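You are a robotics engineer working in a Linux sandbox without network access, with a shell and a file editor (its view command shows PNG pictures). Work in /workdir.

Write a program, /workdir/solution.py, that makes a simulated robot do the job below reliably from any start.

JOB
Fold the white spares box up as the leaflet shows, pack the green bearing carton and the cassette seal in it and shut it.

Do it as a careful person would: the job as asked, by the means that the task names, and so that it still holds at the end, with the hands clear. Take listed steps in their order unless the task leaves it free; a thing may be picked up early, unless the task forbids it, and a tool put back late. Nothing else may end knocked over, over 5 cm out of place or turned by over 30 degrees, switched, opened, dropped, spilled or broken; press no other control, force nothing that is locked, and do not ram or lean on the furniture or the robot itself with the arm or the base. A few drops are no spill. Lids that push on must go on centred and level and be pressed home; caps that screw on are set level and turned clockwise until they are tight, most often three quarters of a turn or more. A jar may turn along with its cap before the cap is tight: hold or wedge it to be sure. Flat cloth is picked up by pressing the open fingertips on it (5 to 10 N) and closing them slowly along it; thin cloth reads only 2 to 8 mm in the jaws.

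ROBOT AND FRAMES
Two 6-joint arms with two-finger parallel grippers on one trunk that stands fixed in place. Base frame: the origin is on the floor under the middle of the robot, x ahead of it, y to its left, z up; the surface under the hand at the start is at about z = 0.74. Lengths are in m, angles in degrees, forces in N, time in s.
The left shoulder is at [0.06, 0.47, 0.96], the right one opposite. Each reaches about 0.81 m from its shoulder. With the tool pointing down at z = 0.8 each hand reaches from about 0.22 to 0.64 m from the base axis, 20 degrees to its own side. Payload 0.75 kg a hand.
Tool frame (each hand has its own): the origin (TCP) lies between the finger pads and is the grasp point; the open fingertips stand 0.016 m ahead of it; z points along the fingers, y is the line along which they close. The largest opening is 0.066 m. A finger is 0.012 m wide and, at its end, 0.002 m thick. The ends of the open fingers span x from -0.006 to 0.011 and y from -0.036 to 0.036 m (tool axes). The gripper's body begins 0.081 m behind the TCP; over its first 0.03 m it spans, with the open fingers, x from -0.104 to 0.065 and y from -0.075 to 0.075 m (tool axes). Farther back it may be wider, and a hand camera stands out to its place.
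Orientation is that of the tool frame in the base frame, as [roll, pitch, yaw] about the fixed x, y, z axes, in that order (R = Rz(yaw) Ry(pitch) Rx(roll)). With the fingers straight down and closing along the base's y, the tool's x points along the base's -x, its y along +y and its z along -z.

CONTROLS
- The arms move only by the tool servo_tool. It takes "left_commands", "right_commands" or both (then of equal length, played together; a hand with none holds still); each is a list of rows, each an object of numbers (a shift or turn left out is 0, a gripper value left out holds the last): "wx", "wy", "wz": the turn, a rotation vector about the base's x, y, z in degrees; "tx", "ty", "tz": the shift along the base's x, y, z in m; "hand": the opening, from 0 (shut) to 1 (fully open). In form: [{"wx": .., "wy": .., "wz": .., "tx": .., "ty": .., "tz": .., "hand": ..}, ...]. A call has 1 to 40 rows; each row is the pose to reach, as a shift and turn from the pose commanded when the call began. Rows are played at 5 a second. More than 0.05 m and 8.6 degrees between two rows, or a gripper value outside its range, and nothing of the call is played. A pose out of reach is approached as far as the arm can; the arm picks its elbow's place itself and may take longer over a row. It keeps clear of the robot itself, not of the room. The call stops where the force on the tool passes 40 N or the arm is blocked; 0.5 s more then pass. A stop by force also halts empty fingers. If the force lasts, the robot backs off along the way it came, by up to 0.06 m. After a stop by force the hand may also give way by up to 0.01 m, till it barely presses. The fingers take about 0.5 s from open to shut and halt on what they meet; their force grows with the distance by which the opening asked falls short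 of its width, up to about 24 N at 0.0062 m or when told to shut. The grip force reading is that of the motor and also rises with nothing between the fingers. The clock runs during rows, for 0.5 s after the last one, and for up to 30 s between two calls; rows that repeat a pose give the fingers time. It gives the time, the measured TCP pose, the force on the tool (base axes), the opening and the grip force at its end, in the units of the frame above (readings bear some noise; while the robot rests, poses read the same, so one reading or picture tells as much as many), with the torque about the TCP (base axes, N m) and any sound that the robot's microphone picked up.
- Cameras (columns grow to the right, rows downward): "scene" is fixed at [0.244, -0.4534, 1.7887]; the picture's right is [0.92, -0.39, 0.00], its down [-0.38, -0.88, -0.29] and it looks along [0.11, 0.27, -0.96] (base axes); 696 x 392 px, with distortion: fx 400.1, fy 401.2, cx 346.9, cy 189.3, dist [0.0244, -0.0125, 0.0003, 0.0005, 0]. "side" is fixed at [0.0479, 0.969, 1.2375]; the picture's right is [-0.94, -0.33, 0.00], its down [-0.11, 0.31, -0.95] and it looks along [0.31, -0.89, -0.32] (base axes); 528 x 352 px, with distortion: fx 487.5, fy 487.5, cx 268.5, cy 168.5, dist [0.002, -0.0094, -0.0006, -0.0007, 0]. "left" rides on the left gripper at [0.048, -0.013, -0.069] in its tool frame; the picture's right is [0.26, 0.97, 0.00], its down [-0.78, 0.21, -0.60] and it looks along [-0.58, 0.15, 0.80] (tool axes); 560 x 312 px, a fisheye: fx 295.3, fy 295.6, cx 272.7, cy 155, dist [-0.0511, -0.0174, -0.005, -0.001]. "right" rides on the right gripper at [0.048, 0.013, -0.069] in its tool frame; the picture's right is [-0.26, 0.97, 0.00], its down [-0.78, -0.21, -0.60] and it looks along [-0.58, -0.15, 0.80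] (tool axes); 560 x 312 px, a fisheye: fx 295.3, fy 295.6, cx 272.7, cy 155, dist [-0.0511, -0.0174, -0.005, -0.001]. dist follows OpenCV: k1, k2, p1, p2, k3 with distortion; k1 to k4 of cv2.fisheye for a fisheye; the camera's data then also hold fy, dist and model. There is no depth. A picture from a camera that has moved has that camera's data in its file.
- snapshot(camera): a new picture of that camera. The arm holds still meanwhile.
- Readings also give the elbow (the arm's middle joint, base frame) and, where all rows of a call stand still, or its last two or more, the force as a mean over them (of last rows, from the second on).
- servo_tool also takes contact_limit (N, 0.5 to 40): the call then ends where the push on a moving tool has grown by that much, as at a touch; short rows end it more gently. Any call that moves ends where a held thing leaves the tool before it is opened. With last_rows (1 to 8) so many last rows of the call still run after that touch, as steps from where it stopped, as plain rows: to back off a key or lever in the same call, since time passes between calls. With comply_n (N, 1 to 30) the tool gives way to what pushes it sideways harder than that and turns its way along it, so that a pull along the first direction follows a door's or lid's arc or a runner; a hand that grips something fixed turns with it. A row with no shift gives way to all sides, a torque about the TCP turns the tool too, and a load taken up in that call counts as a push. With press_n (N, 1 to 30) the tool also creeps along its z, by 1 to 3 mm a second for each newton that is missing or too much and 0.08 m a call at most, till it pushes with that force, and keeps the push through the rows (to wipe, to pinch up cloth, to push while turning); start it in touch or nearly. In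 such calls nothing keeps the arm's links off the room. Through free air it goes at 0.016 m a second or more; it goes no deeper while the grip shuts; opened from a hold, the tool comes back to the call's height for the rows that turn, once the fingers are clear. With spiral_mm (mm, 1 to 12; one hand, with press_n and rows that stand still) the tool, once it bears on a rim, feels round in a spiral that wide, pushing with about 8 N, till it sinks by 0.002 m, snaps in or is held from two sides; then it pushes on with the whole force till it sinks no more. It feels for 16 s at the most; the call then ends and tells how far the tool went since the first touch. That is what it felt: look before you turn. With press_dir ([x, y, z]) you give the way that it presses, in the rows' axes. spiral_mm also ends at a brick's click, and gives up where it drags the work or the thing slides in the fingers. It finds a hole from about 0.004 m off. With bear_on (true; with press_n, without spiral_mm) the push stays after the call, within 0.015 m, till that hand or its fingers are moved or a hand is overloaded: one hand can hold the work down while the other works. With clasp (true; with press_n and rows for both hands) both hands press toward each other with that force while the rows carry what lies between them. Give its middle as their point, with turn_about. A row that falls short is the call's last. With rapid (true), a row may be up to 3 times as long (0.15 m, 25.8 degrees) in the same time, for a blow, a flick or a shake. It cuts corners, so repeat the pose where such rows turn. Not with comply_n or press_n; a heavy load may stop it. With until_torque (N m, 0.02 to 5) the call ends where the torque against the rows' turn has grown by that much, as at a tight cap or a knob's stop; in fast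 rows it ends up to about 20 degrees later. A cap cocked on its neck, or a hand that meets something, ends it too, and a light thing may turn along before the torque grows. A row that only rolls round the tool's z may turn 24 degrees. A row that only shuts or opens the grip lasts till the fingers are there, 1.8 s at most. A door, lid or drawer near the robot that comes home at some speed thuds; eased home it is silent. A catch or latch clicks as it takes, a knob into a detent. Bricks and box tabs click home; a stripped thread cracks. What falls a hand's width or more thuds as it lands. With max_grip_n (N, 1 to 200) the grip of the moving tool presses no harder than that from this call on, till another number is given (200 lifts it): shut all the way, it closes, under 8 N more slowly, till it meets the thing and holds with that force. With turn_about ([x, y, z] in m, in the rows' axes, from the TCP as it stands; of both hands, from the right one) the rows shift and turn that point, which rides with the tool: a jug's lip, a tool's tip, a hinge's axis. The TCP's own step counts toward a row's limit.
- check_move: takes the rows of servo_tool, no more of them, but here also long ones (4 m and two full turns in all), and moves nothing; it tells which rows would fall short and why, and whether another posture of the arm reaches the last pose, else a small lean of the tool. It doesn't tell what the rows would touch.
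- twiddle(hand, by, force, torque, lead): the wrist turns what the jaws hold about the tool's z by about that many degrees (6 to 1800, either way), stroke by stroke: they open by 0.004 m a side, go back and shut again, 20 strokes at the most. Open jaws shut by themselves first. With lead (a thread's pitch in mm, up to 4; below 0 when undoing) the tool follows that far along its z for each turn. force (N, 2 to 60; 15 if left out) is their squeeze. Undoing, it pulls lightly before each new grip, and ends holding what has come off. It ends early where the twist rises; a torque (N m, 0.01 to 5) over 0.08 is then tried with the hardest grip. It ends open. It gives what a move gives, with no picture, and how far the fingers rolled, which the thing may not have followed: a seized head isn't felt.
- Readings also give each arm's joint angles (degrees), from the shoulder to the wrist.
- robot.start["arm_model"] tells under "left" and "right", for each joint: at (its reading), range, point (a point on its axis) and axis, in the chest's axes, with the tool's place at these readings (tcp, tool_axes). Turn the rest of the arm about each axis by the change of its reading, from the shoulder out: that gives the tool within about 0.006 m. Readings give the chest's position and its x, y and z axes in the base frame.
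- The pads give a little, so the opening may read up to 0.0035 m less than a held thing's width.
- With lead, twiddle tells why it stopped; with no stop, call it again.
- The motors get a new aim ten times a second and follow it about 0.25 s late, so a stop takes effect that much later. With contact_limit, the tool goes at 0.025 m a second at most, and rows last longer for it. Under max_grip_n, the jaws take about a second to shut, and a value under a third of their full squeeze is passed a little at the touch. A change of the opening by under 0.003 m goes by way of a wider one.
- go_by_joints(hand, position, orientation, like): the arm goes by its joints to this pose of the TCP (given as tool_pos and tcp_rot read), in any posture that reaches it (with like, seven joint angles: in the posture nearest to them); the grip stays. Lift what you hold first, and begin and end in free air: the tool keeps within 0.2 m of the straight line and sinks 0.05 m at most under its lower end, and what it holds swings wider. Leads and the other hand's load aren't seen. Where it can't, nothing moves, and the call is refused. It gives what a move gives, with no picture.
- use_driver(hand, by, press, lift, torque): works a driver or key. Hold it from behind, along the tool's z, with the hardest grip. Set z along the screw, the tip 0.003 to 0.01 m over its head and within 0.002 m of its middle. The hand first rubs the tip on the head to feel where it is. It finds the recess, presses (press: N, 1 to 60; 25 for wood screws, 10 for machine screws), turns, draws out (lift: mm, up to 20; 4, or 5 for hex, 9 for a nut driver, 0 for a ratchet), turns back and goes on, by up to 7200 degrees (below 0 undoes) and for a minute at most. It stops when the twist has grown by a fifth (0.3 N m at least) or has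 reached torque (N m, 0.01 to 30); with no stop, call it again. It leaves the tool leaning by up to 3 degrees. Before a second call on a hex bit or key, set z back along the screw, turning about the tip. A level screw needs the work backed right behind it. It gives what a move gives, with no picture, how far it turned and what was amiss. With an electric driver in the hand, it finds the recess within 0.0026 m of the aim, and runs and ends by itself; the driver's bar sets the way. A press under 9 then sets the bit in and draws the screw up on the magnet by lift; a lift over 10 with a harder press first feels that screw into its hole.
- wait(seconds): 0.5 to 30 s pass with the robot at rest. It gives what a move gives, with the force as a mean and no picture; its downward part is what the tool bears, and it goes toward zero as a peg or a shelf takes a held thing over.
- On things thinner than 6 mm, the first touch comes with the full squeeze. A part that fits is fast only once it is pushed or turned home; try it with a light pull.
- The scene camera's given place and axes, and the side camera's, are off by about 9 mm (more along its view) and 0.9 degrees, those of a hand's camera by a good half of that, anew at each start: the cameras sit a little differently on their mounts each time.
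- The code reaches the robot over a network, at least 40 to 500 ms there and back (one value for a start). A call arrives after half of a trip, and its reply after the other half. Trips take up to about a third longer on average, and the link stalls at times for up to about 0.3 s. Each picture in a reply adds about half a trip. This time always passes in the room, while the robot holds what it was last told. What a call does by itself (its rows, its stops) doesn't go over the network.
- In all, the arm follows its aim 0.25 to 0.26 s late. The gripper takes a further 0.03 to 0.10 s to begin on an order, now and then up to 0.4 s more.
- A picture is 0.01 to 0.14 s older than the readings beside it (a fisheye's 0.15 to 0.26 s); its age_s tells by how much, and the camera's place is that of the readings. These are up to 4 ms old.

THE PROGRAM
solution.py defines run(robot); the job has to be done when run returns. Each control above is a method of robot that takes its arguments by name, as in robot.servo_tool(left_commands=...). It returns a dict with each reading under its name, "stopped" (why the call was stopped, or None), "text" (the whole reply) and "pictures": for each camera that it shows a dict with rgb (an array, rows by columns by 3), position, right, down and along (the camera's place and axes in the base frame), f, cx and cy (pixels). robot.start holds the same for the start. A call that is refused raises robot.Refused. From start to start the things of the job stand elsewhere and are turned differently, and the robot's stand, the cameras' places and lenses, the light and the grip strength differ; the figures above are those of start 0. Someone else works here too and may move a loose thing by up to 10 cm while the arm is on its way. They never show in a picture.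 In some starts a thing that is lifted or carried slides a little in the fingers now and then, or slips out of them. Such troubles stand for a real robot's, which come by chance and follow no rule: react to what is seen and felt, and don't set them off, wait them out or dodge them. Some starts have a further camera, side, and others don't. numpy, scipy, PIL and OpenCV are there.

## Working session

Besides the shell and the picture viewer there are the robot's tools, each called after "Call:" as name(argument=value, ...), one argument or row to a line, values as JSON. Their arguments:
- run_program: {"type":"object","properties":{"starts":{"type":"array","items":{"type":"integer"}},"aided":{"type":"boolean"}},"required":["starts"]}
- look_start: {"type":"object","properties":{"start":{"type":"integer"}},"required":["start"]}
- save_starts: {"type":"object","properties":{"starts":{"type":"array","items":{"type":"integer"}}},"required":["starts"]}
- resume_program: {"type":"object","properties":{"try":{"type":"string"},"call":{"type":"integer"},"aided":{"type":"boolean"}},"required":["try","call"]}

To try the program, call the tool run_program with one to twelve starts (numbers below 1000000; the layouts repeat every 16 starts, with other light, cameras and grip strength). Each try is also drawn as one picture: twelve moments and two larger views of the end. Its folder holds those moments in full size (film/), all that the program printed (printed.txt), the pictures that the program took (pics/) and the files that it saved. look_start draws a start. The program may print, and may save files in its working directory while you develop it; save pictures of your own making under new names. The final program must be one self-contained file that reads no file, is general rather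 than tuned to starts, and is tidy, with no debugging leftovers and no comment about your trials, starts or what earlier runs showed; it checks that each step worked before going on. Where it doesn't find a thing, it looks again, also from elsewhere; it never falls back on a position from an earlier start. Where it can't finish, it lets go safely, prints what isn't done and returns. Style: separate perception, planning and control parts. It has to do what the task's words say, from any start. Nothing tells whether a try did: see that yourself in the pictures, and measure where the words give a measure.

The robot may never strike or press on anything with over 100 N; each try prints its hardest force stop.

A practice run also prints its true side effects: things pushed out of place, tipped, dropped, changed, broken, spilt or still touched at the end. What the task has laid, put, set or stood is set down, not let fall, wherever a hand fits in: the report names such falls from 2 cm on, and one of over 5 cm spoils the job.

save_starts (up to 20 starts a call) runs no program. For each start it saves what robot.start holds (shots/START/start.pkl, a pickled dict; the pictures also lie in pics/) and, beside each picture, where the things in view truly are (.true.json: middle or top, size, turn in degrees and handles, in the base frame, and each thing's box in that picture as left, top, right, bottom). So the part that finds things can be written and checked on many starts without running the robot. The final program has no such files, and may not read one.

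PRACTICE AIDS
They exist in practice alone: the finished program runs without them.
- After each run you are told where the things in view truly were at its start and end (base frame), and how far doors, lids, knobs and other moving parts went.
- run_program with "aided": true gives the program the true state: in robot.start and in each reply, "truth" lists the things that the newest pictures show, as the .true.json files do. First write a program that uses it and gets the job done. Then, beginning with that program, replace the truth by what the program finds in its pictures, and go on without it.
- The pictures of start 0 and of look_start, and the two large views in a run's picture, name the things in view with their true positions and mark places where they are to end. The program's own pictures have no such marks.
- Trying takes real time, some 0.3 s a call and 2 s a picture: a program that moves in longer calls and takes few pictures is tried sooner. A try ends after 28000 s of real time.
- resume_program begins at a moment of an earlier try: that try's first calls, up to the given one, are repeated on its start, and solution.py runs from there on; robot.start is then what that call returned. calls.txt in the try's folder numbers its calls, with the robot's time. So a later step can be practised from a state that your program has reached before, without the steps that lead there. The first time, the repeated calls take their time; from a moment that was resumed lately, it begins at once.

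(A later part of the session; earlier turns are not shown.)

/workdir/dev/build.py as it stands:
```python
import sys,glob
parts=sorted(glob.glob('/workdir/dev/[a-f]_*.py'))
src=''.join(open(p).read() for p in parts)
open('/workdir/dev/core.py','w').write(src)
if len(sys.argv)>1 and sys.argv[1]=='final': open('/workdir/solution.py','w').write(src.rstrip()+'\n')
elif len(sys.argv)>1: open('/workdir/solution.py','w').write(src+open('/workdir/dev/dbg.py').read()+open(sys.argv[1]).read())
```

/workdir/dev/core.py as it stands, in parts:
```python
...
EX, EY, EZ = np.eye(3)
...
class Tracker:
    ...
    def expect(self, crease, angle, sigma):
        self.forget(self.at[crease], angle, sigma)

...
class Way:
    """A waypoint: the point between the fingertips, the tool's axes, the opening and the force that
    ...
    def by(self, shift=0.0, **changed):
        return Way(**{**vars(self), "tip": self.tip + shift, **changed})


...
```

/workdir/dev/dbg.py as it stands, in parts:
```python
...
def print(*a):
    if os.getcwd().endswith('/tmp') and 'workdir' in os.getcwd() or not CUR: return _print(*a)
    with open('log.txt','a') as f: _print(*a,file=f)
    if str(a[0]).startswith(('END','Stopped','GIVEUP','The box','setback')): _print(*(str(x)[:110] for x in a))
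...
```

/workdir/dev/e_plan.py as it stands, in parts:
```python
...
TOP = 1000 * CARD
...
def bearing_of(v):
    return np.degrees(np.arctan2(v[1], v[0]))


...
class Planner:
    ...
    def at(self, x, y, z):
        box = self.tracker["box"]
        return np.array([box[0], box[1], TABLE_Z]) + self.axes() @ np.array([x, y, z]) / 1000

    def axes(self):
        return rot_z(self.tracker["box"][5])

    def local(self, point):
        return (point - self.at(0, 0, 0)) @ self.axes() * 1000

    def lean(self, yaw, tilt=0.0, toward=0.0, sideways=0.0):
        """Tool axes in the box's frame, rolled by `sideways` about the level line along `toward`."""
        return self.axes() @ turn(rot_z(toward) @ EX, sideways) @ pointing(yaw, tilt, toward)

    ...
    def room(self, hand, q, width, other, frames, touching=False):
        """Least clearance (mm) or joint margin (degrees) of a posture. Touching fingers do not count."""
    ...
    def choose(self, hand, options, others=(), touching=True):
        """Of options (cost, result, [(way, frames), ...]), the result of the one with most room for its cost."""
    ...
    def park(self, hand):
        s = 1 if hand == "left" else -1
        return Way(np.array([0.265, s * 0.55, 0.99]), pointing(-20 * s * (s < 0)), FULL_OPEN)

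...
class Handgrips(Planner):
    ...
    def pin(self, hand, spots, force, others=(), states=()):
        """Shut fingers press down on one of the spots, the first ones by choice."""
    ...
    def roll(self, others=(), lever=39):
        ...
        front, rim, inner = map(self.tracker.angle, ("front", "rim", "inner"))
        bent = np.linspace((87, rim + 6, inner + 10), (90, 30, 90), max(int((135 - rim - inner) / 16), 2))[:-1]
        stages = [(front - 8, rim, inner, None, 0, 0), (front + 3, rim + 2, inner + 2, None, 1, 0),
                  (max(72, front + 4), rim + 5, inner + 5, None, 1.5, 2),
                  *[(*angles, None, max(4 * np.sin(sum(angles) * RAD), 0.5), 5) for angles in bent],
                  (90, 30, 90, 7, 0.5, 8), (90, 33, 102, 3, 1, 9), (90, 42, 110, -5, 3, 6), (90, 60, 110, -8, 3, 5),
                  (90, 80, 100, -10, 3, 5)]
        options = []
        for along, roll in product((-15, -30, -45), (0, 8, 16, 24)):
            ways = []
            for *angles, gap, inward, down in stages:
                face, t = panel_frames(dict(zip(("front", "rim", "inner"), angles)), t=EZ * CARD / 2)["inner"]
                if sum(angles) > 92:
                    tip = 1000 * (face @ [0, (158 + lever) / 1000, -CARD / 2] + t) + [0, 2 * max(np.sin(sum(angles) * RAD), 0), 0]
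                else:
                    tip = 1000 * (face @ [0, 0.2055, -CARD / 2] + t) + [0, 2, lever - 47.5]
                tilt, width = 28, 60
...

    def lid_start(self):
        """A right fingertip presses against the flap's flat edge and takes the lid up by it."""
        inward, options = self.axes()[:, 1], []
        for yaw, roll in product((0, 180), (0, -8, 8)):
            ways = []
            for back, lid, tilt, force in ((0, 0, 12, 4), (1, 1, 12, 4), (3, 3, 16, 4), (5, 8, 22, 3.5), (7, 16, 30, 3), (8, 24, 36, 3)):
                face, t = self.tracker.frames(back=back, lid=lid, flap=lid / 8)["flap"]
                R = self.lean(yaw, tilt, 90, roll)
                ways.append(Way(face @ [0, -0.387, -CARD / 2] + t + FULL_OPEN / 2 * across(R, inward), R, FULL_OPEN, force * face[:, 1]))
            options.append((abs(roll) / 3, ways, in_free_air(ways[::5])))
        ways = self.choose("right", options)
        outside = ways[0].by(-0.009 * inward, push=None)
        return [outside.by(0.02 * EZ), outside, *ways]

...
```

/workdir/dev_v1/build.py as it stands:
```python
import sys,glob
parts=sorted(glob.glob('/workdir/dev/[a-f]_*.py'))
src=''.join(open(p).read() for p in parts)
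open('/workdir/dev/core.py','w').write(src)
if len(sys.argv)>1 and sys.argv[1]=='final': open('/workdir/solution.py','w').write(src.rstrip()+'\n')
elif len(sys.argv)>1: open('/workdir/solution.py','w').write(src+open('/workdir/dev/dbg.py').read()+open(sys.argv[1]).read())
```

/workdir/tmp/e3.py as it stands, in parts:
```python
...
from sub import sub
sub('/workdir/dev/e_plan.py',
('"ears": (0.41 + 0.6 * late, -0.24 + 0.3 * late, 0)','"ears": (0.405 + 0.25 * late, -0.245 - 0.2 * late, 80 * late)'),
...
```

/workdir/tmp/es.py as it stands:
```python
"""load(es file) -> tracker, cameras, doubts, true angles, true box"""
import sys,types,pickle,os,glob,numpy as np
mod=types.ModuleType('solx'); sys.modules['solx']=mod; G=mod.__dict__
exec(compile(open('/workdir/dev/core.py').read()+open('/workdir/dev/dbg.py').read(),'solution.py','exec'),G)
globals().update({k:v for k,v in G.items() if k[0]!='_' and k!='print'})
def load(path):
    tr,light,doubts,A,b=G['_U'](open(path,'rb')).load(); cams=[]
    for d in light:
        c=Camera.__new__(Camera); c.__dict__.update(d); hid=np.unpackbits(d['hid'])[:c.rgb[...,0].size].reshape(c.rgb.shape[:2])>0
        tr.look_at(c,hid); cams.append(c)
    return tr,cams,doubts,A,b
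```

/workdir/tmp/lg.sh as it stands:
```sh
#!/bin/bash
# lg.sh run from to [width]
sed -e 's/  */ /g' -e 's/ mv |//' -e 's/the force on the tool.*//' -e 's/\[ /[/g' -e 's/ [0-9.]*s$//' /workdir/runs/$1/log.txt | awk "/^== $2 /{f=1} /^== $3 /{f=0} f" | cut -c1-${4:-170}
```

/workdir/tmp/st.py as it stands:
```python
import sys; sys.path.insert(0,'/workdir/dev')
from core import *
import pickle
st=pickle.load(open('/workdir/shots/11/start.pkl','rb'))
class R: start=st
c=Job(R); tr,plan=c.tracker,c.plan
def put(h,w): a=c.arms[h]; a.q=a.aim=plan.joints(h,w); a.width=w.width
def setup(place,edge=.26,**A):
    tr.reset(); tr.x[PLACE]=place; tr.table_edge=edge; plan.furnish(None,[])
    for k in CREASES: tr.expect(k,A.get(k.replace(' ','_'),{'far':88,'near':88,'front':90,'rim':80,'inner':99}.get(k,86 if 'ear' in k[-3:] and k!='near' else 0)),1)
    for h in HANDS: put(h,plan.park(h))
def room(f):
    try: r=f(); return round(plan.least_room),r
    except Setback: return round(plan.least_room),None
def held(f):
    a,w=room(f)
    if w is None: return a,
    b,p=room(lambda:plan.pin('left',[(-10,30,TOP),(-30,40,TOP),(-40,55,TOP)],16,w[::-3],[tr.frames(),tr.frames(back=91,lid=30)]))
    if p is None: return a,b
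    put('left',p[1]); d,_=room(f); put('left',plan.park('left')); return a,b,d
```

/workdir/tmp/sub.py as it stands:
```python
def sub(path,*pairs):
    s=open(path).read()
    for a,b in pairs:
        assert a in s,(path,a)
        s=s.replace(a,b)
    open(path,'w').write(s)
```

```bash
cd /workdir; sed -n 1,114p dev/b_box.py | head -70; grep -n "def finger_hull" -A32 dev/a_geom.py
```

```text
# ======================================================================================
# The box: panels and creases. Box frame: origin in the middle of the floor panel, x to the far
# side wall, y to the double front wall, z up from the middle of the card.
# ======================================================================================

CARD = 0.0027


class Panel:
    """A convex piece of the blank (mm), hinged to its parent along the first side of its outline."""

    def __init__(self, parent, pivot, axis, outline):
        self.parent = parent
        self.pivot = np.array([*pivot, 0.0]) / 1000
        self.axis = np.array([*axis, 0.0])
        self.outline = np.c_[np.array(outline) / 1000, np.zeros(len(outline))]
        self.sides = np.roll(self.outline, -1, 0) - self.outline
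        normals = unit(np.cross(self.sides, EZ))
        self.normals = normals * np.sign(((self.outline - self.outline.mean(0)) * normals).sum(1))[:, None]
        self.limits = (self.normals * self.outline).sum(1)


def make_panels():
    def band(parent, y0, y1, half0, half1, sense):
        return Panel(parent, (0, y0), (sense, 0), [(-half0, y0), (half0, y0), (half1, y1), (-half1, y1)])

    panels = {"floor": band(None, -101.5, 101.5, 96.5, 96.5, 1),
              "front": band("floor", 101.5, 152, 97, 97, 1),
              "rim": band("front", 152, 158, 94, 94, 1),
              "inner": band("rim", 158, 205.5, 94, 91.5, 1),
              "back": band("floor", -101.5, -152, 96.5, 96.5, -1),
              "lid": band("back", -152, -344, 92, 92, -1),
              "flap": band("lid", -344, -387, 86, 76, -1)}
    for s, side in ((1, "far"), (-1, "near")):
        def mirrored(points):
            return [(s * x, y) for x, y in points]
        panels[side] = Panel("floor", (s * 96.5, 0), (0, -s),
                             mirrored([(96.5, -98), (96.5, 98), (146.5, 98), (146.5, -98)]))
        for e, end in ((1, "front"), (-1, "back")):
            ear = [(99.5, 98), (144.5, 98), (144.5, 135), (135, 157), (99.5, 157)]
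            panels[f"{side} {end} ear"] = Panel(side, (0, e * 98), (e, 0), mirrored([(x, e * y) for x, y in ear]))
        wing = [(92, -338), (92, -160), (103, -163), (114, -171), (125, -186), (134, -206), (134, -323)]
        panels[f"{side} wing"] = Panel("lid", (s * 92, 0), (0, -s), mirrored(wing))
    return panels


PANELS = make_panels()
CREASES = [name for name in PANELS if name != "floor"]


def panel_frames(angles, R=np.eye(3), t=np.zeros(3)):
    """For each panel the rotation and shift that take it from the flat blank to its folded place."""
    frames = {"floor": (R, t)}
    for name in CREASES:
        panel = PANELS[name]
        R0, t0 = frames[panel.parent]
        fold = turn(panel.axis, angles.get(name, 0.0))
        frames[name] = (R0 @ fold, t0 + R0 @ (panel.pivot - fold @ panel.pivot))
    return frames


def first_hit(frames, origin, directions):
    """Distance along each ray to the nearest panel (inf where there is none), and that panel's number."""
    nearest, which = np.full(len(directions), np.inf), np.full(len(directions), -1)
    for number, (name, (R, t)) in enumerate(frames.items()):
        o, d = (origin - t) @ R, directions @ R
        reach = -o[2] / np.where(np.abs(d[:, 2]) < 1e-9, 1e-9, d[:, 2])
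        spot = o + d * reach[:, None]
        hit = (reach > 0) & (reach < nearest) & (spot @ PANELS[name].normals.T <= PANELS[name].limits).all(1)
        nearest[hit], which[hit] = reach[hit], number
123:def finger_hull(side, width):
124-    """Corners of one finger in the tool frame."""
125-    sections = [(16, -4.8, 4.8, 0, 2), (-40, -25, 22, 5, 24), (-60, -27, 26, 2, 25), (-81, -27, 26, 2, 25)]
126-    return np.array([(x, side * (500 * width + y), z) for z, x0, x1, y0, y1 in sections
127-                     for x in (x0, x1) for y in (y0, y1)]) / 1000
128-
129-
130-def hand_balls(hand, width):
131-    """Balls (x, y, z, radius) in the tool frame that cover the hand."""
132-    balls = [(0, s * (500 * width + y), z, r) for s in (-1, 1)
133-             for y, z, r in ((1, 12, 6), (3, 2, 10), (7, -12, 15), (12, -32, 22), (14, -60, 26))]
134-    balls += [(x, y, -96, 22) for x in (-14, 14) for y in (-58, -29, 0, 29, 58)]
135-    balls += [(0, 0, z, 36) for z in (-125, -160, -195)]
136-    balls += [(-97, 0, -112, 33), (-55, 0, -132, 24), (54, -13 if hand == "left" else 13, -78, 17)]
137-    return np.array(balls, float) / 1000
138-
139-
140-class Camera:
141-    """A picture with its lens and its place."""
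142-
143-    def __init__(self, picture):
144-        self.rgb = np.asarray(picture["rgb"])
145-        self.place = np.array(picture["position"], float)
146-        self.axes = nearest_rotation(np.c_[picture["right"], picture["down"], picture["along"]])
147-        self.focal = np.array([picture["f"], picture.get("fy", picture["f"])], float)
148-        self.centre = np.array([picture["cx"], picture["cy"]], float)
149-        self.dist = np.array(picture.get("dist", [0] * 5), float)
150-        self.fisheye = picture.get("model") == "fisheye"
151-
152-    def project(self, points):
153-        X, k = (np.asarray(points) - self.place) @ self.axes, self.dist
154-        if self.fisheye:
155-            r = np.hypot(X[..., 0], X[..., 1]) + 1e-12
```

```bash
cd /workdir; cat > tmp/e1.py <<'EOF'
from sub import sub
sub('/workdir/dev/e_plan.py',
('''    def lid_start(self):''','''    def ridge_press(self):
        """The right hand's shut fingers lie slantwise across the top of the double wall, their tips beyond it."""
        frames, options = self.tracker.frames(), []
        for x, toward, tilt, yaw in product((45, 60, 70, 80), (90, 105, 120, 135), (36, 43), (0, 90, 180, 270)):
            R = self.lean(toward + yaw, tilt, toward)
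            underside = R @ [*(-np.sign(R[2, :2].round(3)) * (0.008, 0.006)), -0.01]
            way = Way(self.at(x, 96.5, 56) - underside, R, 0.0)
            options.append((x / 20 + (toward - 90) / 15, way, [(way, frames)]))
        way = self.choose("right", options)
        return [way.by(0.025 * EZ), way, Way(push=-8 * EZ)]

    def lid_start(self):'''),
('product((-15, -30, -45), (0, 8, 16, 24))','product((-15, -30, -45, -60), (0, 8, 16, 24))'))
EOF
cd tmp; python e1.py; cd ..; python dev/build.py; cat > tmp/s6.py <<'EOF'
from st import *
def desc(w): R=plan.axes().T@w.R; return f'tip {plan.local(w.tip).round()} tilt {np.degrees(np.arccos(-R[2,2])):.0f} to {bearing_of(R[:,2]):.0f} br {bearing_of(-R[:,0]):.0f}'
for edge,place in [(.26,(.37,-.13,9)),(.26,(.385,-.13,9)),(.26,(.40,-.13,9)),(.26,(.40,-.13,20)),(.26,(.385,-.13,20)),(.26,(.40,-.15,9)),(.26,(.40,-.11,9)),(.26,(.39,-.15,0)),(.34,(.405,-.11,9)),(.34,(.42,-.11,9))]:
    setup(place,edge,front=50,rim=2,inner=2)
    a,w=room(plan.roll)
    if w is None: print(place,a); continue
    b,p=room(lambda:plan.pin('right',[(-20,y,TOP) for y in (-20,-40,-60)],18,w[:2:-2]))
    if p: put('right',p[1])
    a2,w=room(plan.roll); put('left',w[-1].by(width=.008)); put('right',plan.park('right'))
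    for k,v in (('front',90),('rim',68),('inner',111)): tr.expect(k,v,1)
    d,r=room(plan.ridge_press)
    print(place,'roll',a,b,a2,desc(w[-1]),'| press',d,desc(r[1]) if r else '')
    setup(place,edge); print('      lid',held(plan.lid_start),end=' ')
    setup(place,edge,lid=14); print('back',held(plan.back_raise))
EOF
cd tmp; OMP_NUM_THREADS=1 python s6.py
```

```text
(0.37, -0.13, 9) roll 6 12 6 tip [-15.  99.  14.] tilt 1 to -90 br 180 | press 5 tip [ 74. 107.  54.] tilt 43 to 120 br 120
      lid (12, 6, 12) back (12, 6, 12)
(0.385, -0.13, 9) roll 6 12 6 tip [-30.  99.  14.] tilt 1 to -90 br 180 | press 6 tip [ 64. 107.  53.] tilt 36 to 120 br -60
      lid (12, 6, 12) back (11, 6, 11)
(0.4, -0.13, 9) roll 5 12 5 tip [-45.  99.  14.] tilt 1 to -90 br 180 | press 9 tip [ 67. 107.  53.] tilt 43 to 105 br 15
      lid (12, 4, 12) back (12, 4, 12)
(0.4, -0.13, 20) roll -3 12 -3 tip [-15.  99.  14.] tilt 1 to -90 br 180 | press -11 
      lid (12, 4, 12) back (12, 4, 12)
(0.385, -0.13, 20) -10
(0.4, -0.15, 9) roll 0 12 0 tip [-30.  99.  14.] tilt 8 to -7 br 180 | press 11 tip [ 77. 108.  53.] tilt 36 to 105 br -75
      lid (12, 2, 12) back (12, 2, 12)
(0.4, -0.11, 9) roll 7 12 7 tip [-45.  99.  14.] tilt 1 to -90 br 180 | press 7 tip [ 80. 107.  51.] tilt 36 to 90 br -0
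      lid (12, 8, 12) back (12, 8, 12)
(0.39, -0.15, 0) roll 5 12 5 tip [-45.  99.  14.] tilt 8 to -7 br 180 | press 12 tip [ 70. 107.  51.] tilt 36 to 90 br -0
      lid (12, 3, 12) back (10, 3, 10)
(0.405, -0.11, 9) roll 9 12 9 tip [-45.  99.  14.] tilt 1 to -90 br 180 | press 7 tip [ 80. 107.  51.] tilt 36 to 90 br -0
      lid (12, 8, 12) back (12, 8, 12)
(0.42, -0.11, 9) roll 7 12 7 tip [-45.  99.  14.] tilt 1 to -90 br 180 | press 7 tip [ 80. 107.  51.] tilt 36 to 90 br -0
      lid (12, 6, 12) back (10, 6, 10)
```

```bash
cd /workdir; grep -n "def \|^class " dev/c_percept.py; sed -n '/def share/,/^class/p' dev/c_percept.py | head -20; sed -n '/    def score/,$p' dev/c_percept.py; cat tmp/t11.py
```

```text
10:def profiles(image, pixels, normal, offsets):
15:def peaks(score, offsets):
26:def strength(camera, pixels, normal, mark, reach):
35:        def at(step):
45:def share(edges, crease=None):
52:def top_view(camera, image, z, cell=0.004):
59:def find_table_edge(camera):
67:def find_tray(camera):
79:class Item:
84:    def __init__(self, name, size, height, square):
90:    def block(self):
93:    def likeness(self, camera):
103:    def cover(self, camera, place, corner, shape, grow=1.0):
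105:        def filled(scale, levels):
113:    def find(self, camera, limits, within=np.inf):
129:            def match(place):
146:class Tracker:
149:    def __init__(self, arms):
161:    def reset(self):
167:    def __getitem__(self, name):
170:    def angle(self, crease):
173:    def spread(self, name):
176:    def forget(self, index, value, sigma):
181:    def expect(self, crease, angle, sigma):
184:    def loosen(self, shift, twist, bend=0.0):
190:    def box_frame(self):
194:    def frames(self, **changed):
199:    def kinship(self, hand, tcp, R):
204:    def tool_pose(self, hand, q):
209:    def tip_pose(self, hand, q):
213:    def joints_for(self, hand, tip, R):
222:    def take_in(self, name, picture):
243:    def look_at(self, camera, hidden):
253:    def place(self, camera):
272:    def hidden(self, camera):
305:    def fit(self, measure, reaches):
319:    def fit_fingers(self, camera):
330:        def outline():
336:        def measure(reach):
361:    def features(self, camera, frames):
390:    def in_pixels(self, camera, length):
395:    def measure_box(self, camera, reach, chosen):
414:    def fit_box(self, cameras, reach, without=()):
418:        def measure(reach):
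428:    def score(self, cameras, slack, **angles):
439:    def trial(self, cameras, reach, guess, without=()):
450:    def search_table(self, camera, turns):
471:    def find_blank(self, camera):
478:    def search_folds(self, cameras, doubts):
493:    def estimate(self, cameras, doubts):
496:        def best_of(results):
514:    def recheck(self, cameras, edges):
def share(edges, crease=None):
    """Of the edge points that should show, all or those that turn with a crease, the share that do."""
    index, agree = edges
    agree = agree if crease is None else agree[F_MOVED_BY[crease][index]]
    return agree.sum() / (len(agree) + 2)


def top_view(camera, image, z, cell=0.004):
    """A picture redrawn on the level plane at height z, with the x and y of its rows and columns."""
    xs, ys = np.arange(0.1, 0.9, cell), np.arange(-0.85, 0.6, cell)
    pixels = camera.project(np.stack([*np.meshgrid(xs, ys, indexing="ij"), np.full((len(xs), len(ys)), z)], -1))
    return map_coordinates(image, [pixels[..., 1], pixels[..., 0]], order=1, cval=np.nan), xs, ys


def find_table_edge(camera):
    """The x of the table's near edge: where the dark gap before it ends."""
    top, xs, ys = top_view(camera, camera.light, TABLE_Z)
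    level = np.array([np.nanmedian(np.r_[row[(ys > -0.7) & (ys < 0.35)], 0]) for row in top])
    rise = np.minimum(level[4:], np.percentile(level[(xs > 0.4) & (xs < 0.65)], 20)) - level[:-4]
    return xs[2:-2][np.argmax(rise * (xs[2:-2] > 0.21) * (xs[2:-2] < 0.42))]
    def score(self, cameras, slack, **angles):
        """The evidence for a shape of the box: edges that show count for it, edges that are missing against it."""
        frames, total = self.frames(**angles), 0.0
        for camera in cameras:
            _, _, pixels, normal, mark = self.features(camera, frames)
            span = self.in_pixels(camera, slack)
            offsets, score = strength(camera, *(a[mark != GROOVE] for a in (pixels, normal, mark)), span)
            shown = (np.clip(score, 0, 1) * (1 - 0.4 * (offsets / (span + 0.5)) ** 2)).max(1)
            total += np.nansum(shown - 0.45)
        return total

    def trial(self, cameras, reach, guess, without=()):
        """Fit from a guess {index in the state: value}; return score, state and edges, and change nothing."""
        kept = self.x.copy(), self.P.copy()
        self.x[list(guess)] = list(guess.values())
        edges = self.fit_box(cameras, reach, without)
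        result = (self.score(cameras, 0.002), self.x, self.P, edges)
        self.x, self.P = kept
        for camera in cameras:
            self.place(camera)
        return result

    def search_table(self, camera, turns):
        """The place on the table where the box's silhouette, turned by one of `turns`, fits the scene picture best."""
        (light, xs, ys), warm = top_view(camera, camera.light, TABLE_Z), top_view(camera, camera.warm, TABLE_Z)[0]
        table = (xs > self.table_edge)[:, None] & (xs < 0.7)[:, None] & (ys > -0.7) & (ys < 0.3)
        card = (np.clip((light - np.nanpercentile(light[table], 35)) / 0.4, 0, 1) +
                np.clip((warm - np.nanpercentile(warm[table], 35)) / 0.04, 0, 1) * (xs > self.table_edge)[:, None])
        card, best = np.nan_to_num(card - 0.9).astype(np.float32), (-np.inf,)
        middle, frames, cell = self["box"][:3], self.frames(), xs[1] - xs[0]
        for twist in turns:
            shape = np.zeros((241, 241), np.uint8)
            for name, (R, t) in frames.items():
                corners = (PANELS[name].outline @ R.T + t - middle) @ rot_z(twist).T + middle - camera.place
                shadow = camera.place + corners * ((TABLE_Z - camera.place[2]) / corners[:, 2:]) - middle
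                cv2.fillConvexPoly(shape, (shadow[:, 1::-1] / cell + 120).round().astype(np.int32), 1)
            inner, outer = (change(shape, np.ones((9, 9), np.uint8)) for change in (cv2.erode, cv2.dilate))
            pattern = 2.0 * shape - 0.8 * inner - outer
            score = cv2.filter2D(card, -1, pattern.astype(np.float32), borderType=cv2.BORDER_CONSTANT)[xs < 0.64]
            i, j = np.unravel_index(score.argmax(), score.shape)
            best = max(best, (score[i, j], xs[i], ys[j], wrap(self["box"][5] + twist)))
        return np.array(best[1:])

    def find_blank(self, camera):
        """Find the table's edge and the flat blank in the scene picture; return the share of its edges that show."""
        self.table_edge = find_table_edge(camera)
        self.x[PLACE] = 0.43, -0.15, 0
        self.forget(PLACE, self.search_table(camera, np.arange(-180, 180, 3)), [0.1, 0.1, 20])
        return share(self.fit_box([camera], 0.02))

    def search_folds(self, cameras, doubts):
        """The likeliest few sets of angles for the creases in `doubts`."""
        random, names = np.random.default_rng(0), list(doubts)
        low, intended, high = np.array(list(doubts.values()), float).T
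        kept = [[self.angle(name) for name in names], intended]
        for slack, count, part in ((0.009, 18, 0.0), (0.006, 10, 0.15), (0.004, 8, 0.06)):
            shape = (count * len(names), len(names))
            samples = np.array(kept)[random.integers(len(kept), size=shape[0])]
            fresh = samples + random.normal(0, part * (high - low), shape) if part else np.where(
                random.random(shape) < 0.3 * (len(names) > 1), samples, random.uniform(low, high, shape))
            samples = np.r_[kept, np.clip(fresh, low, high)]
            scores = [self.score(cameras, slack, **dict(zip(names, sample))) for sample in samples]
            kept = samples[np.argsort(scores)[::-1][:4]]
        return [{self.at[name][0]: angle for name, angle in zip(names, sample)} for sample in kept[:3]]

    def estimate(self, cameras, doubts):
        """Find the box, and the creases in `doubts` {crease: (least, intended, most)}, in pictures, the scene's
        first; return the edges as `fit_box` does."""
        def best_of(results):
            return max(results, key=lambda result: result[0])

        for name, (least, _, most) in doubts.items():
            self.expect(name, self.angle(name), (most - least) / 10)
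        placed = self.trial(cameras[:1], 0.017, {}, doubts)
        if share(placed[3]) < 0.65:
            guess = dict(zip(PLACE, self.search_table(cameras[0], np.arange(-48, 49, 3))))
            placed = best_of([placed, self.trial(cameras[:1], 0.013, guess, doubts)])
        self.x[PLACE] = placed[1][PLACE]
        best = self.trial(cameras, 0.013 if doubts else 0.008, {})
        if doubts and min(share(best[3], name) for name in doubts) < 0.75:
            best = best_of([best] + [self.trial(cameras, 0.008, guess) for guess in self.search_folds(cameras, doubts)])
        self.x, self.P = best[1:3]
        for camera in cameras:
            self.place(camera)
        return self.recheck(cameras, best[3])

    def recheck(self, cameras, edges):
        """Where a folded crease fits badly, see whether another angle fits much better."""
        for name in CREASES:
            if self.angle(name) > 8 and share(edges, name) < 0.55:
                angles = self.angle(name) + np.arange(-21, 22, 3)
                scores = [self.score(cameras, 0.003, **{name: angle}) for angle in angles]
                if max(scores) > scores[7] + 10:
                    self.expect(name, angles[np.argmax(scores)], 3)
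                    edges = self.fit_box(cameras, 0.006)
        return edges


import sys; sys.path.insert(0,'/workdir/tmp'); sys.path.insert(0,'/workdir/dev')
from es import *
CL={'front':(86,89.5,93),'rim':(72,80,88),'inner':(92,99,106)}; SP={'front':(44,51,58),'rim':(25,34,42),'inner':(65,72,80)}
for s in (15,4,11,2,6,0,13):
  k=0
  for f in sorted(glob.glob(f'/workdir/runs/053_start{s}/es_*')):
    tr,cams,d,A,b=load(f)
    if 'rim' not in d or d['front'][1]<80 : continue
    k+=1
    if k>2: break
    out=f'{s} {f[-7:-4]} n{len(cams)} T{[round(A.get(n,-1)) for n in CL]}'
    for H in (CL,SP):
        tr,cams,d,A,b=load(f)
        for n,v in H.items(): tr.expect(n,v[1],1)
        for n in ('far front ear','near front ear'): tr.expect(n,90 if H is CL else 83,2)
        e=tr.estimate(cams,H); out+=f' | {[round(tr.angle(n)) for n in CL]} sh {share(e,"front"):.2f} all {share(e):.2f} sc {tr.score(cams,.002):.0f}'
    print(out)
```

```bash
cd /workdir; tmp/lg.sh 053_start8 3 4 230 | head -24; grep -h "stopped\|setback" runs/053_start*/log.txt | cut -c1-260 | sort | uniq -c | sort -rn | head -20; sed -n 1,94p dev/dbg.py | cut -c1-220
```

```text
== 3 raise the near side: call 228 t=535.00
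 231 est s0.95/233 r0.94/83 box [434.1 -232. -17.8] err [5.1 3. 0.2] ffe=-14~2.2T-7
 ! 233 stopped in row 9 (right hand): 
setback: stopped in row 9 (right hand): 
 234 r [-119 -39 8] e[0.9 0. -0.2] F[1 1 1] w54 [432 -234 741 -19 0]
 237 est s0.97/281 box [437.1 -231.4 -18.3] err [5.1 2.6 0.7] near=23~1.3(0.97)T24 nfe=1~2.1(0.89) nbe=-0~1.9(0.90)T0
 239 est s0.98/278 r0.84/192 box [437. -231.5 -18.3] err [5. 2.5 0.7] near=23~0.9(0.95)T24 nfe=1~1.3(0.88) nbe=-0~1.8(0.90)T0
 243 est s0.97/217 r0.87/92 box [437.2 -231.5 -18.2] err [5.2 2.5 0.8]
 ! 247 stopped in row 9 (right hand): 
setback: stopped in row 9 (right hand): 
 248 r [-120 -40 9] e[-0.1 -0.6 -0. ] F[-1 -1 0] w54 [437 -234 741 -20 0]
 251 est s1.00/274 box [441.9 -231.7 -19. ] err [4.9 2.3 1. ] near=23~1.3(0.97)T24 nfe=1~2.1(0.89) nbe=-1~1.9(0.90)T0
 253 est s1.00/272 r0.87/187 box [441.8 -231.7 -19. ] err [4.8 2.3 1. ] near=23~0.9(0.98)T24 nfe=1~1.1(0.94) nbe=-1~1.8(0.90)T0
 257 est s0.99/221 r0.96/83 box [441.8 -231.7 -18.9] err [4.8 2.3 1.1]
 265 r [-98 -45 33] e[-0.8 -4.7 -3.5] F[7 6 -3] w2 near=90 nbe=-11 nfe=-11 [435 -234 742 -20 0]
 266 r [-98 -44 35] e[-0.9 -3.6 -1.4] F[6 5 -4] w30 near=86 [435 -234 742 -20 0]
 269 est s0.97/301 box [440.1 -231.1 -18.8] err [5.1 2.9 1.2] near=88~0.6(0.89)T86 nfe=-2~2.4(0.23) nbe=-10~1.6(0.77)T-11
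Stopped: tries used. Not done: raise the near side; fold in the far back ear; fold in the near back ear; fold in the far front ear; fold in the near front ear; raise the front wall; roll the inner wall over until its tabs click; c
END call 269 t None {'front': 0, 'rim': 0, 'inner': 0, 'back': 0, 'lid': 0, 'flap': 0, 'far': 86, 'ffe': -7, 'fbe': -7, 'fw': 0, 'near': 88, 'nfe': -2, 'nbe': -10, 'nw': 0}
      6 TRIAL F setback the box is not where it was
      3 setback: stopped in row 9 (right hand): the force on the tool passed its limit at 40 N (the readings are from after the stop); the commanded pose is now the measured one
      2 TRIAL G setback stopped in row 1 (right hand): the arm was blocked
      1 setback: the right hand finds no posture with enough room
      1 setback: the left hand cannot reach [ 0.349 -0.055  0.833]
      1 setback: stopped in row 3 (left hand): the force on the tool passed its limit at 40 N (the readings are from after the stop); the commanded pose is now the measured one
      1 setback: stopped in row 2 (left hand): the held thing left the tool; the commanded pose is now the measured one
      1 TRIAL G setback stopped in row 9 (right hand): the arm was blocked
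      1 TRIAL G setback stopped in row 5 (right hand): the arm was blocked
      1 TRIAL G setback stopped in row 2 (right hand): the arm was blocked
      1    ! 96 stopped in row 2 (left hand): the force on the tool passed its limit at 40 N (th []
      1    ! 456 stopped in row 2 (left hand): the held thing left the tool; the commanded pose i []
      1    ! 447 stopped in row 3 (left hand): the force on the tool passed its limit at 40 N (th []
      1    ! 295 stopped in row 9 (right hand): the force on the tool passed its limit at 40 N (t []
      1    ! 247 stopped in row 9 (right hand): the force on the tool passed its limit at 40 N (t []
      1    ! 233 stopped in row 9 (right hand): the force on the tool passed its limit at 40 N (t []
      1    ! 135 stopped in row 1 (right hand): the arm was blocked (hand on something outside);  []
      1    ! 130 stopped in row 2 (right hand): the arm was blocked (hand on something outside);  []
      1    ! 115 stopped in row 5 (right hand): the arm was blocked (hand on something outside);  []
      1    ! 113 stopped in row 9 (right hand): the arm was blocked (hand on something outside);  []


# ---- development aids
import pickle, time, glob, os, traceback
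np.set_printoptions(precision=4,suppress=True,linewidth=170)
TRUE={'front wall':'front','wall top':'rim','inner wall':'inner','back wall':'back','lid':'lid','lid flap':'flap','left side':'far','right side':'near','left front ear':'far front ear','right front ear':'near front ear',
def things(o):
    t=o.get('truth',[]); return t['things'] if isinstance(t,dict) else t
def true_angles(o): return {TRUE[t['name'][17:]]:t['now'] for t in things(o) if t['name'][17:] in TRUE}
def true_box(o):
    for t in things(o):
        if t['name']=='white spares box': return np.array([*t['centre'],wrap(t['yaw']-180),t['tilt']])
def short(n): return ''.join(w[0] for w in n.split()) if ' ' in n else n
def overlay(tr,cams,scale=2):
    out=[];k=0; ag=tr.agree
    for cam in cams:
        im=cv2.resize(cam.rgb[...,::-1].copy(),None,fx=scale,fy=scale,interpolation=cv2.INTER_CUBIC)
        idx,px,mark=cam.marks
        for u,a,m in zip(px,ag[k:k+len(idx)],mark): cv2.circle(im,tuple(((u+.5)*scale-.5).round().astype(int)),1,[(0,255,0),(255,255,0),(255,0,0),(0,255,255)][m] if a else (0,0,255),-1)
        k+=len(idx); out.append(im)
    return out
class Logged:
    def __init__(s,robot,n=0): s.r=robot; s.start=robot.start; s.Refused=robot.Refused; s.n=n; s.pics={}
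    def __getattr__(s,name):
        def f(**k):
            o=getattr(s.r,name)(**k); s.n+=1
            if name=='snapshot': s.pics[k['camera']]=o
            if o.get('stopped') or any(w in o['text'] for w in('sound','reach','heard','click')): print('   !',s.n,(o.get('stopped') or '')[:80],[l[:90] for l in o['text'].split('\n') if not l.startswith(('left_','right_
            return o
        return f
CUR=[]; SHOWN={}; VERB=[1]; KEEP=[1]
def N(): return CUR[0].motion.robot.n
_est=Tracker.estimate
def _est2(s,cams,doubts):
    if not CUR: return _est(s,cams,doubts)
    o=CUR[0].motion.robot.pics.get('scene',{}); A=true_angles(o); b=true_box(o)
    if KEEP[0]:
        light=[{k:v for k,v in vars(c).items() if k not in('tints','warm','plain','light','marks')}|{'hid':np.packbits(np.isnan(c.light))} for c in cams]
        pickle.dump((s,light,doubts,A,b),open(f'es_{N():03d}.pkl','wb'))
    t=time.time(); e=_est(s,cams,doubts)
    sh=[]
    for c in cams:
        er,H,w=s.measure_box(c,0.003,F_PANEL>=0); m=c.marks[2]!=GROOVE; sh.append(f'{c.name[0]}{((np.abs(er)<2)&(w>0))[m].mean() if m.any() else 0:.2f}/{m.sum()}')
    out=f'{N():4d}  est {" ".join(sh)} box {(s.x[PLACE]*[1e3,1e3,1]).round(1)}'
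    if b is not None: out+=f' err {((s.x[PLACE]-b[[0,1,3]])*[1e3,1e3,1]).round(1)}'
    for k in CREASES:
        if k in doubts or abs(s.angle(k)-A.get(k,s.angle(k)))>5: out+=f' {short(k)}={s.angle(k):.0f}~{s.spread(k)[0]:.1f}'+(f'({share(e,k):.2f})' if k in doubts else '')+(f'T{A[k]:.0f}' if k in A else '')
    print(out+f' {time.time()-t:.1f}s'); return e
Tracker.estimate=_est2
_fb=Tracker.fit_box
def save(c,tag):
    rb=c.motion.robot; rep=c.motion.reply; c.motion.robot=c.motion.reply=None
    c.saved_at=rep.get('time_s',0); pickle.dump((c,rb.n),open(f'ck_{tag}.pkl','wb')); c.motion.robot,c.motion.reply=rb,rep
class _U(pickle.Unpickler):
    def find_class(s,m,n): return globals()[n] if n in globals() and not m.startswith(('numpy','scipy','builtins')) else super().find_class(m,n)
def _dumps_ok():
    import sys,types
    m=Tracker.__module__
    if m not in sys.modules or not hasattr(sys.modules[m],'Tracker'):
        mod=types.ModuleType('solx'); mod.__dict__.update(globals()); sys.modules['solx']=mod
        for v in list(globals().values()):
            if isinstance(v,type) and v.__module__==m: v.__module__='solx'
def begin(robot,ck=None):
    _dumps_ok(); CUR.clear()
    if ck:
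        c,n=_U(open(ck,'rb')).load()
        c.motion.robot=Logged(robot,n); c.motion.reply=robot.start
    else: c=Job(Logged(robot))
    CUR.append(c); return c
def where(c,tag='',hands=HANDS):
    s=f'{N():4d}    {tag}'
    for h in hands:
        p=c.plan.local(c.motion.pose(h)[0]); a=c.plan.local(c.motion.aim(h)[0]); s+=f' | {h[0]} {p.round().astype(int)} e{(p-a).round(1)} F{c.arms[h].force.round().astype(int)} w{c.arms[h].width*1e3:.0f}'
    A=true_angles(c.motion.reply); b=true_box(c.motion.reply)
    if A: s+=' '+' '.join(f'{short(k)}={v:.0f}' for k,v in sorted(A.items()) if abs(v-SHOWN.get(k,0))>1.6)+(f' [{b[0]*1e3:.0f} {b[1]*1e3:.0f} {b[2]*1e3:.0f} {b[3]:.0f} {b[4]:.0f}]' if b is not None else '')
    SHOWN.update({k:v for k,v in A.items() if abs(v-SHOWN.get(k,0))>1.6}); print(s)
_call=Motion.call; _move=Motion.move; INFREE=[0]
def _move2(s,speed=0.12,spin=28,free=(),**paths):
    if free or not CUR or not VERB[0]: return _move(s,speed,spin,free,**paths)
    if len(paths)==1 and VERB[0]>1:
        (h,ways),=paths.items()
        for k in range(0,len(ways),VERB[0]-1): _move(s,speed,spin,free,**{h:ways[k:k+VERB[0]-1]}); where(CUR[0],f'w{k}',[h])
        return
    _move(s,speed,spin,free,**paths); where(CUR[0],'mv',list(paths))
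Motion.move=_move2
_learn=Arm.learn; LAGS=[]; _send=Motion.send
def _learn2(s,before):
    t0=s.told; ad=s.adrift; _learn(s,before)
    LAGS.append((s.hand,N() if CUR else 0,ad,before,s.q.copy(),s.aim.copy(),s.lag.copy(),t0,s.told))
    if CUR and os.path.exists('log.txt'): pickle.dump(LAGS,open('lags.pkl','wb'))
Arm.learn=_learn2
def why(s,hand,q,width,other,frames,touching):
    balls,(middles,turns,halves)=s.balls(hand,q,width),s.blocks; G={'joints':(Kinematics.margin(q)/1000,0)}
    def put(k,a): G[k]=(a.min(),int(a.argmin()))
```

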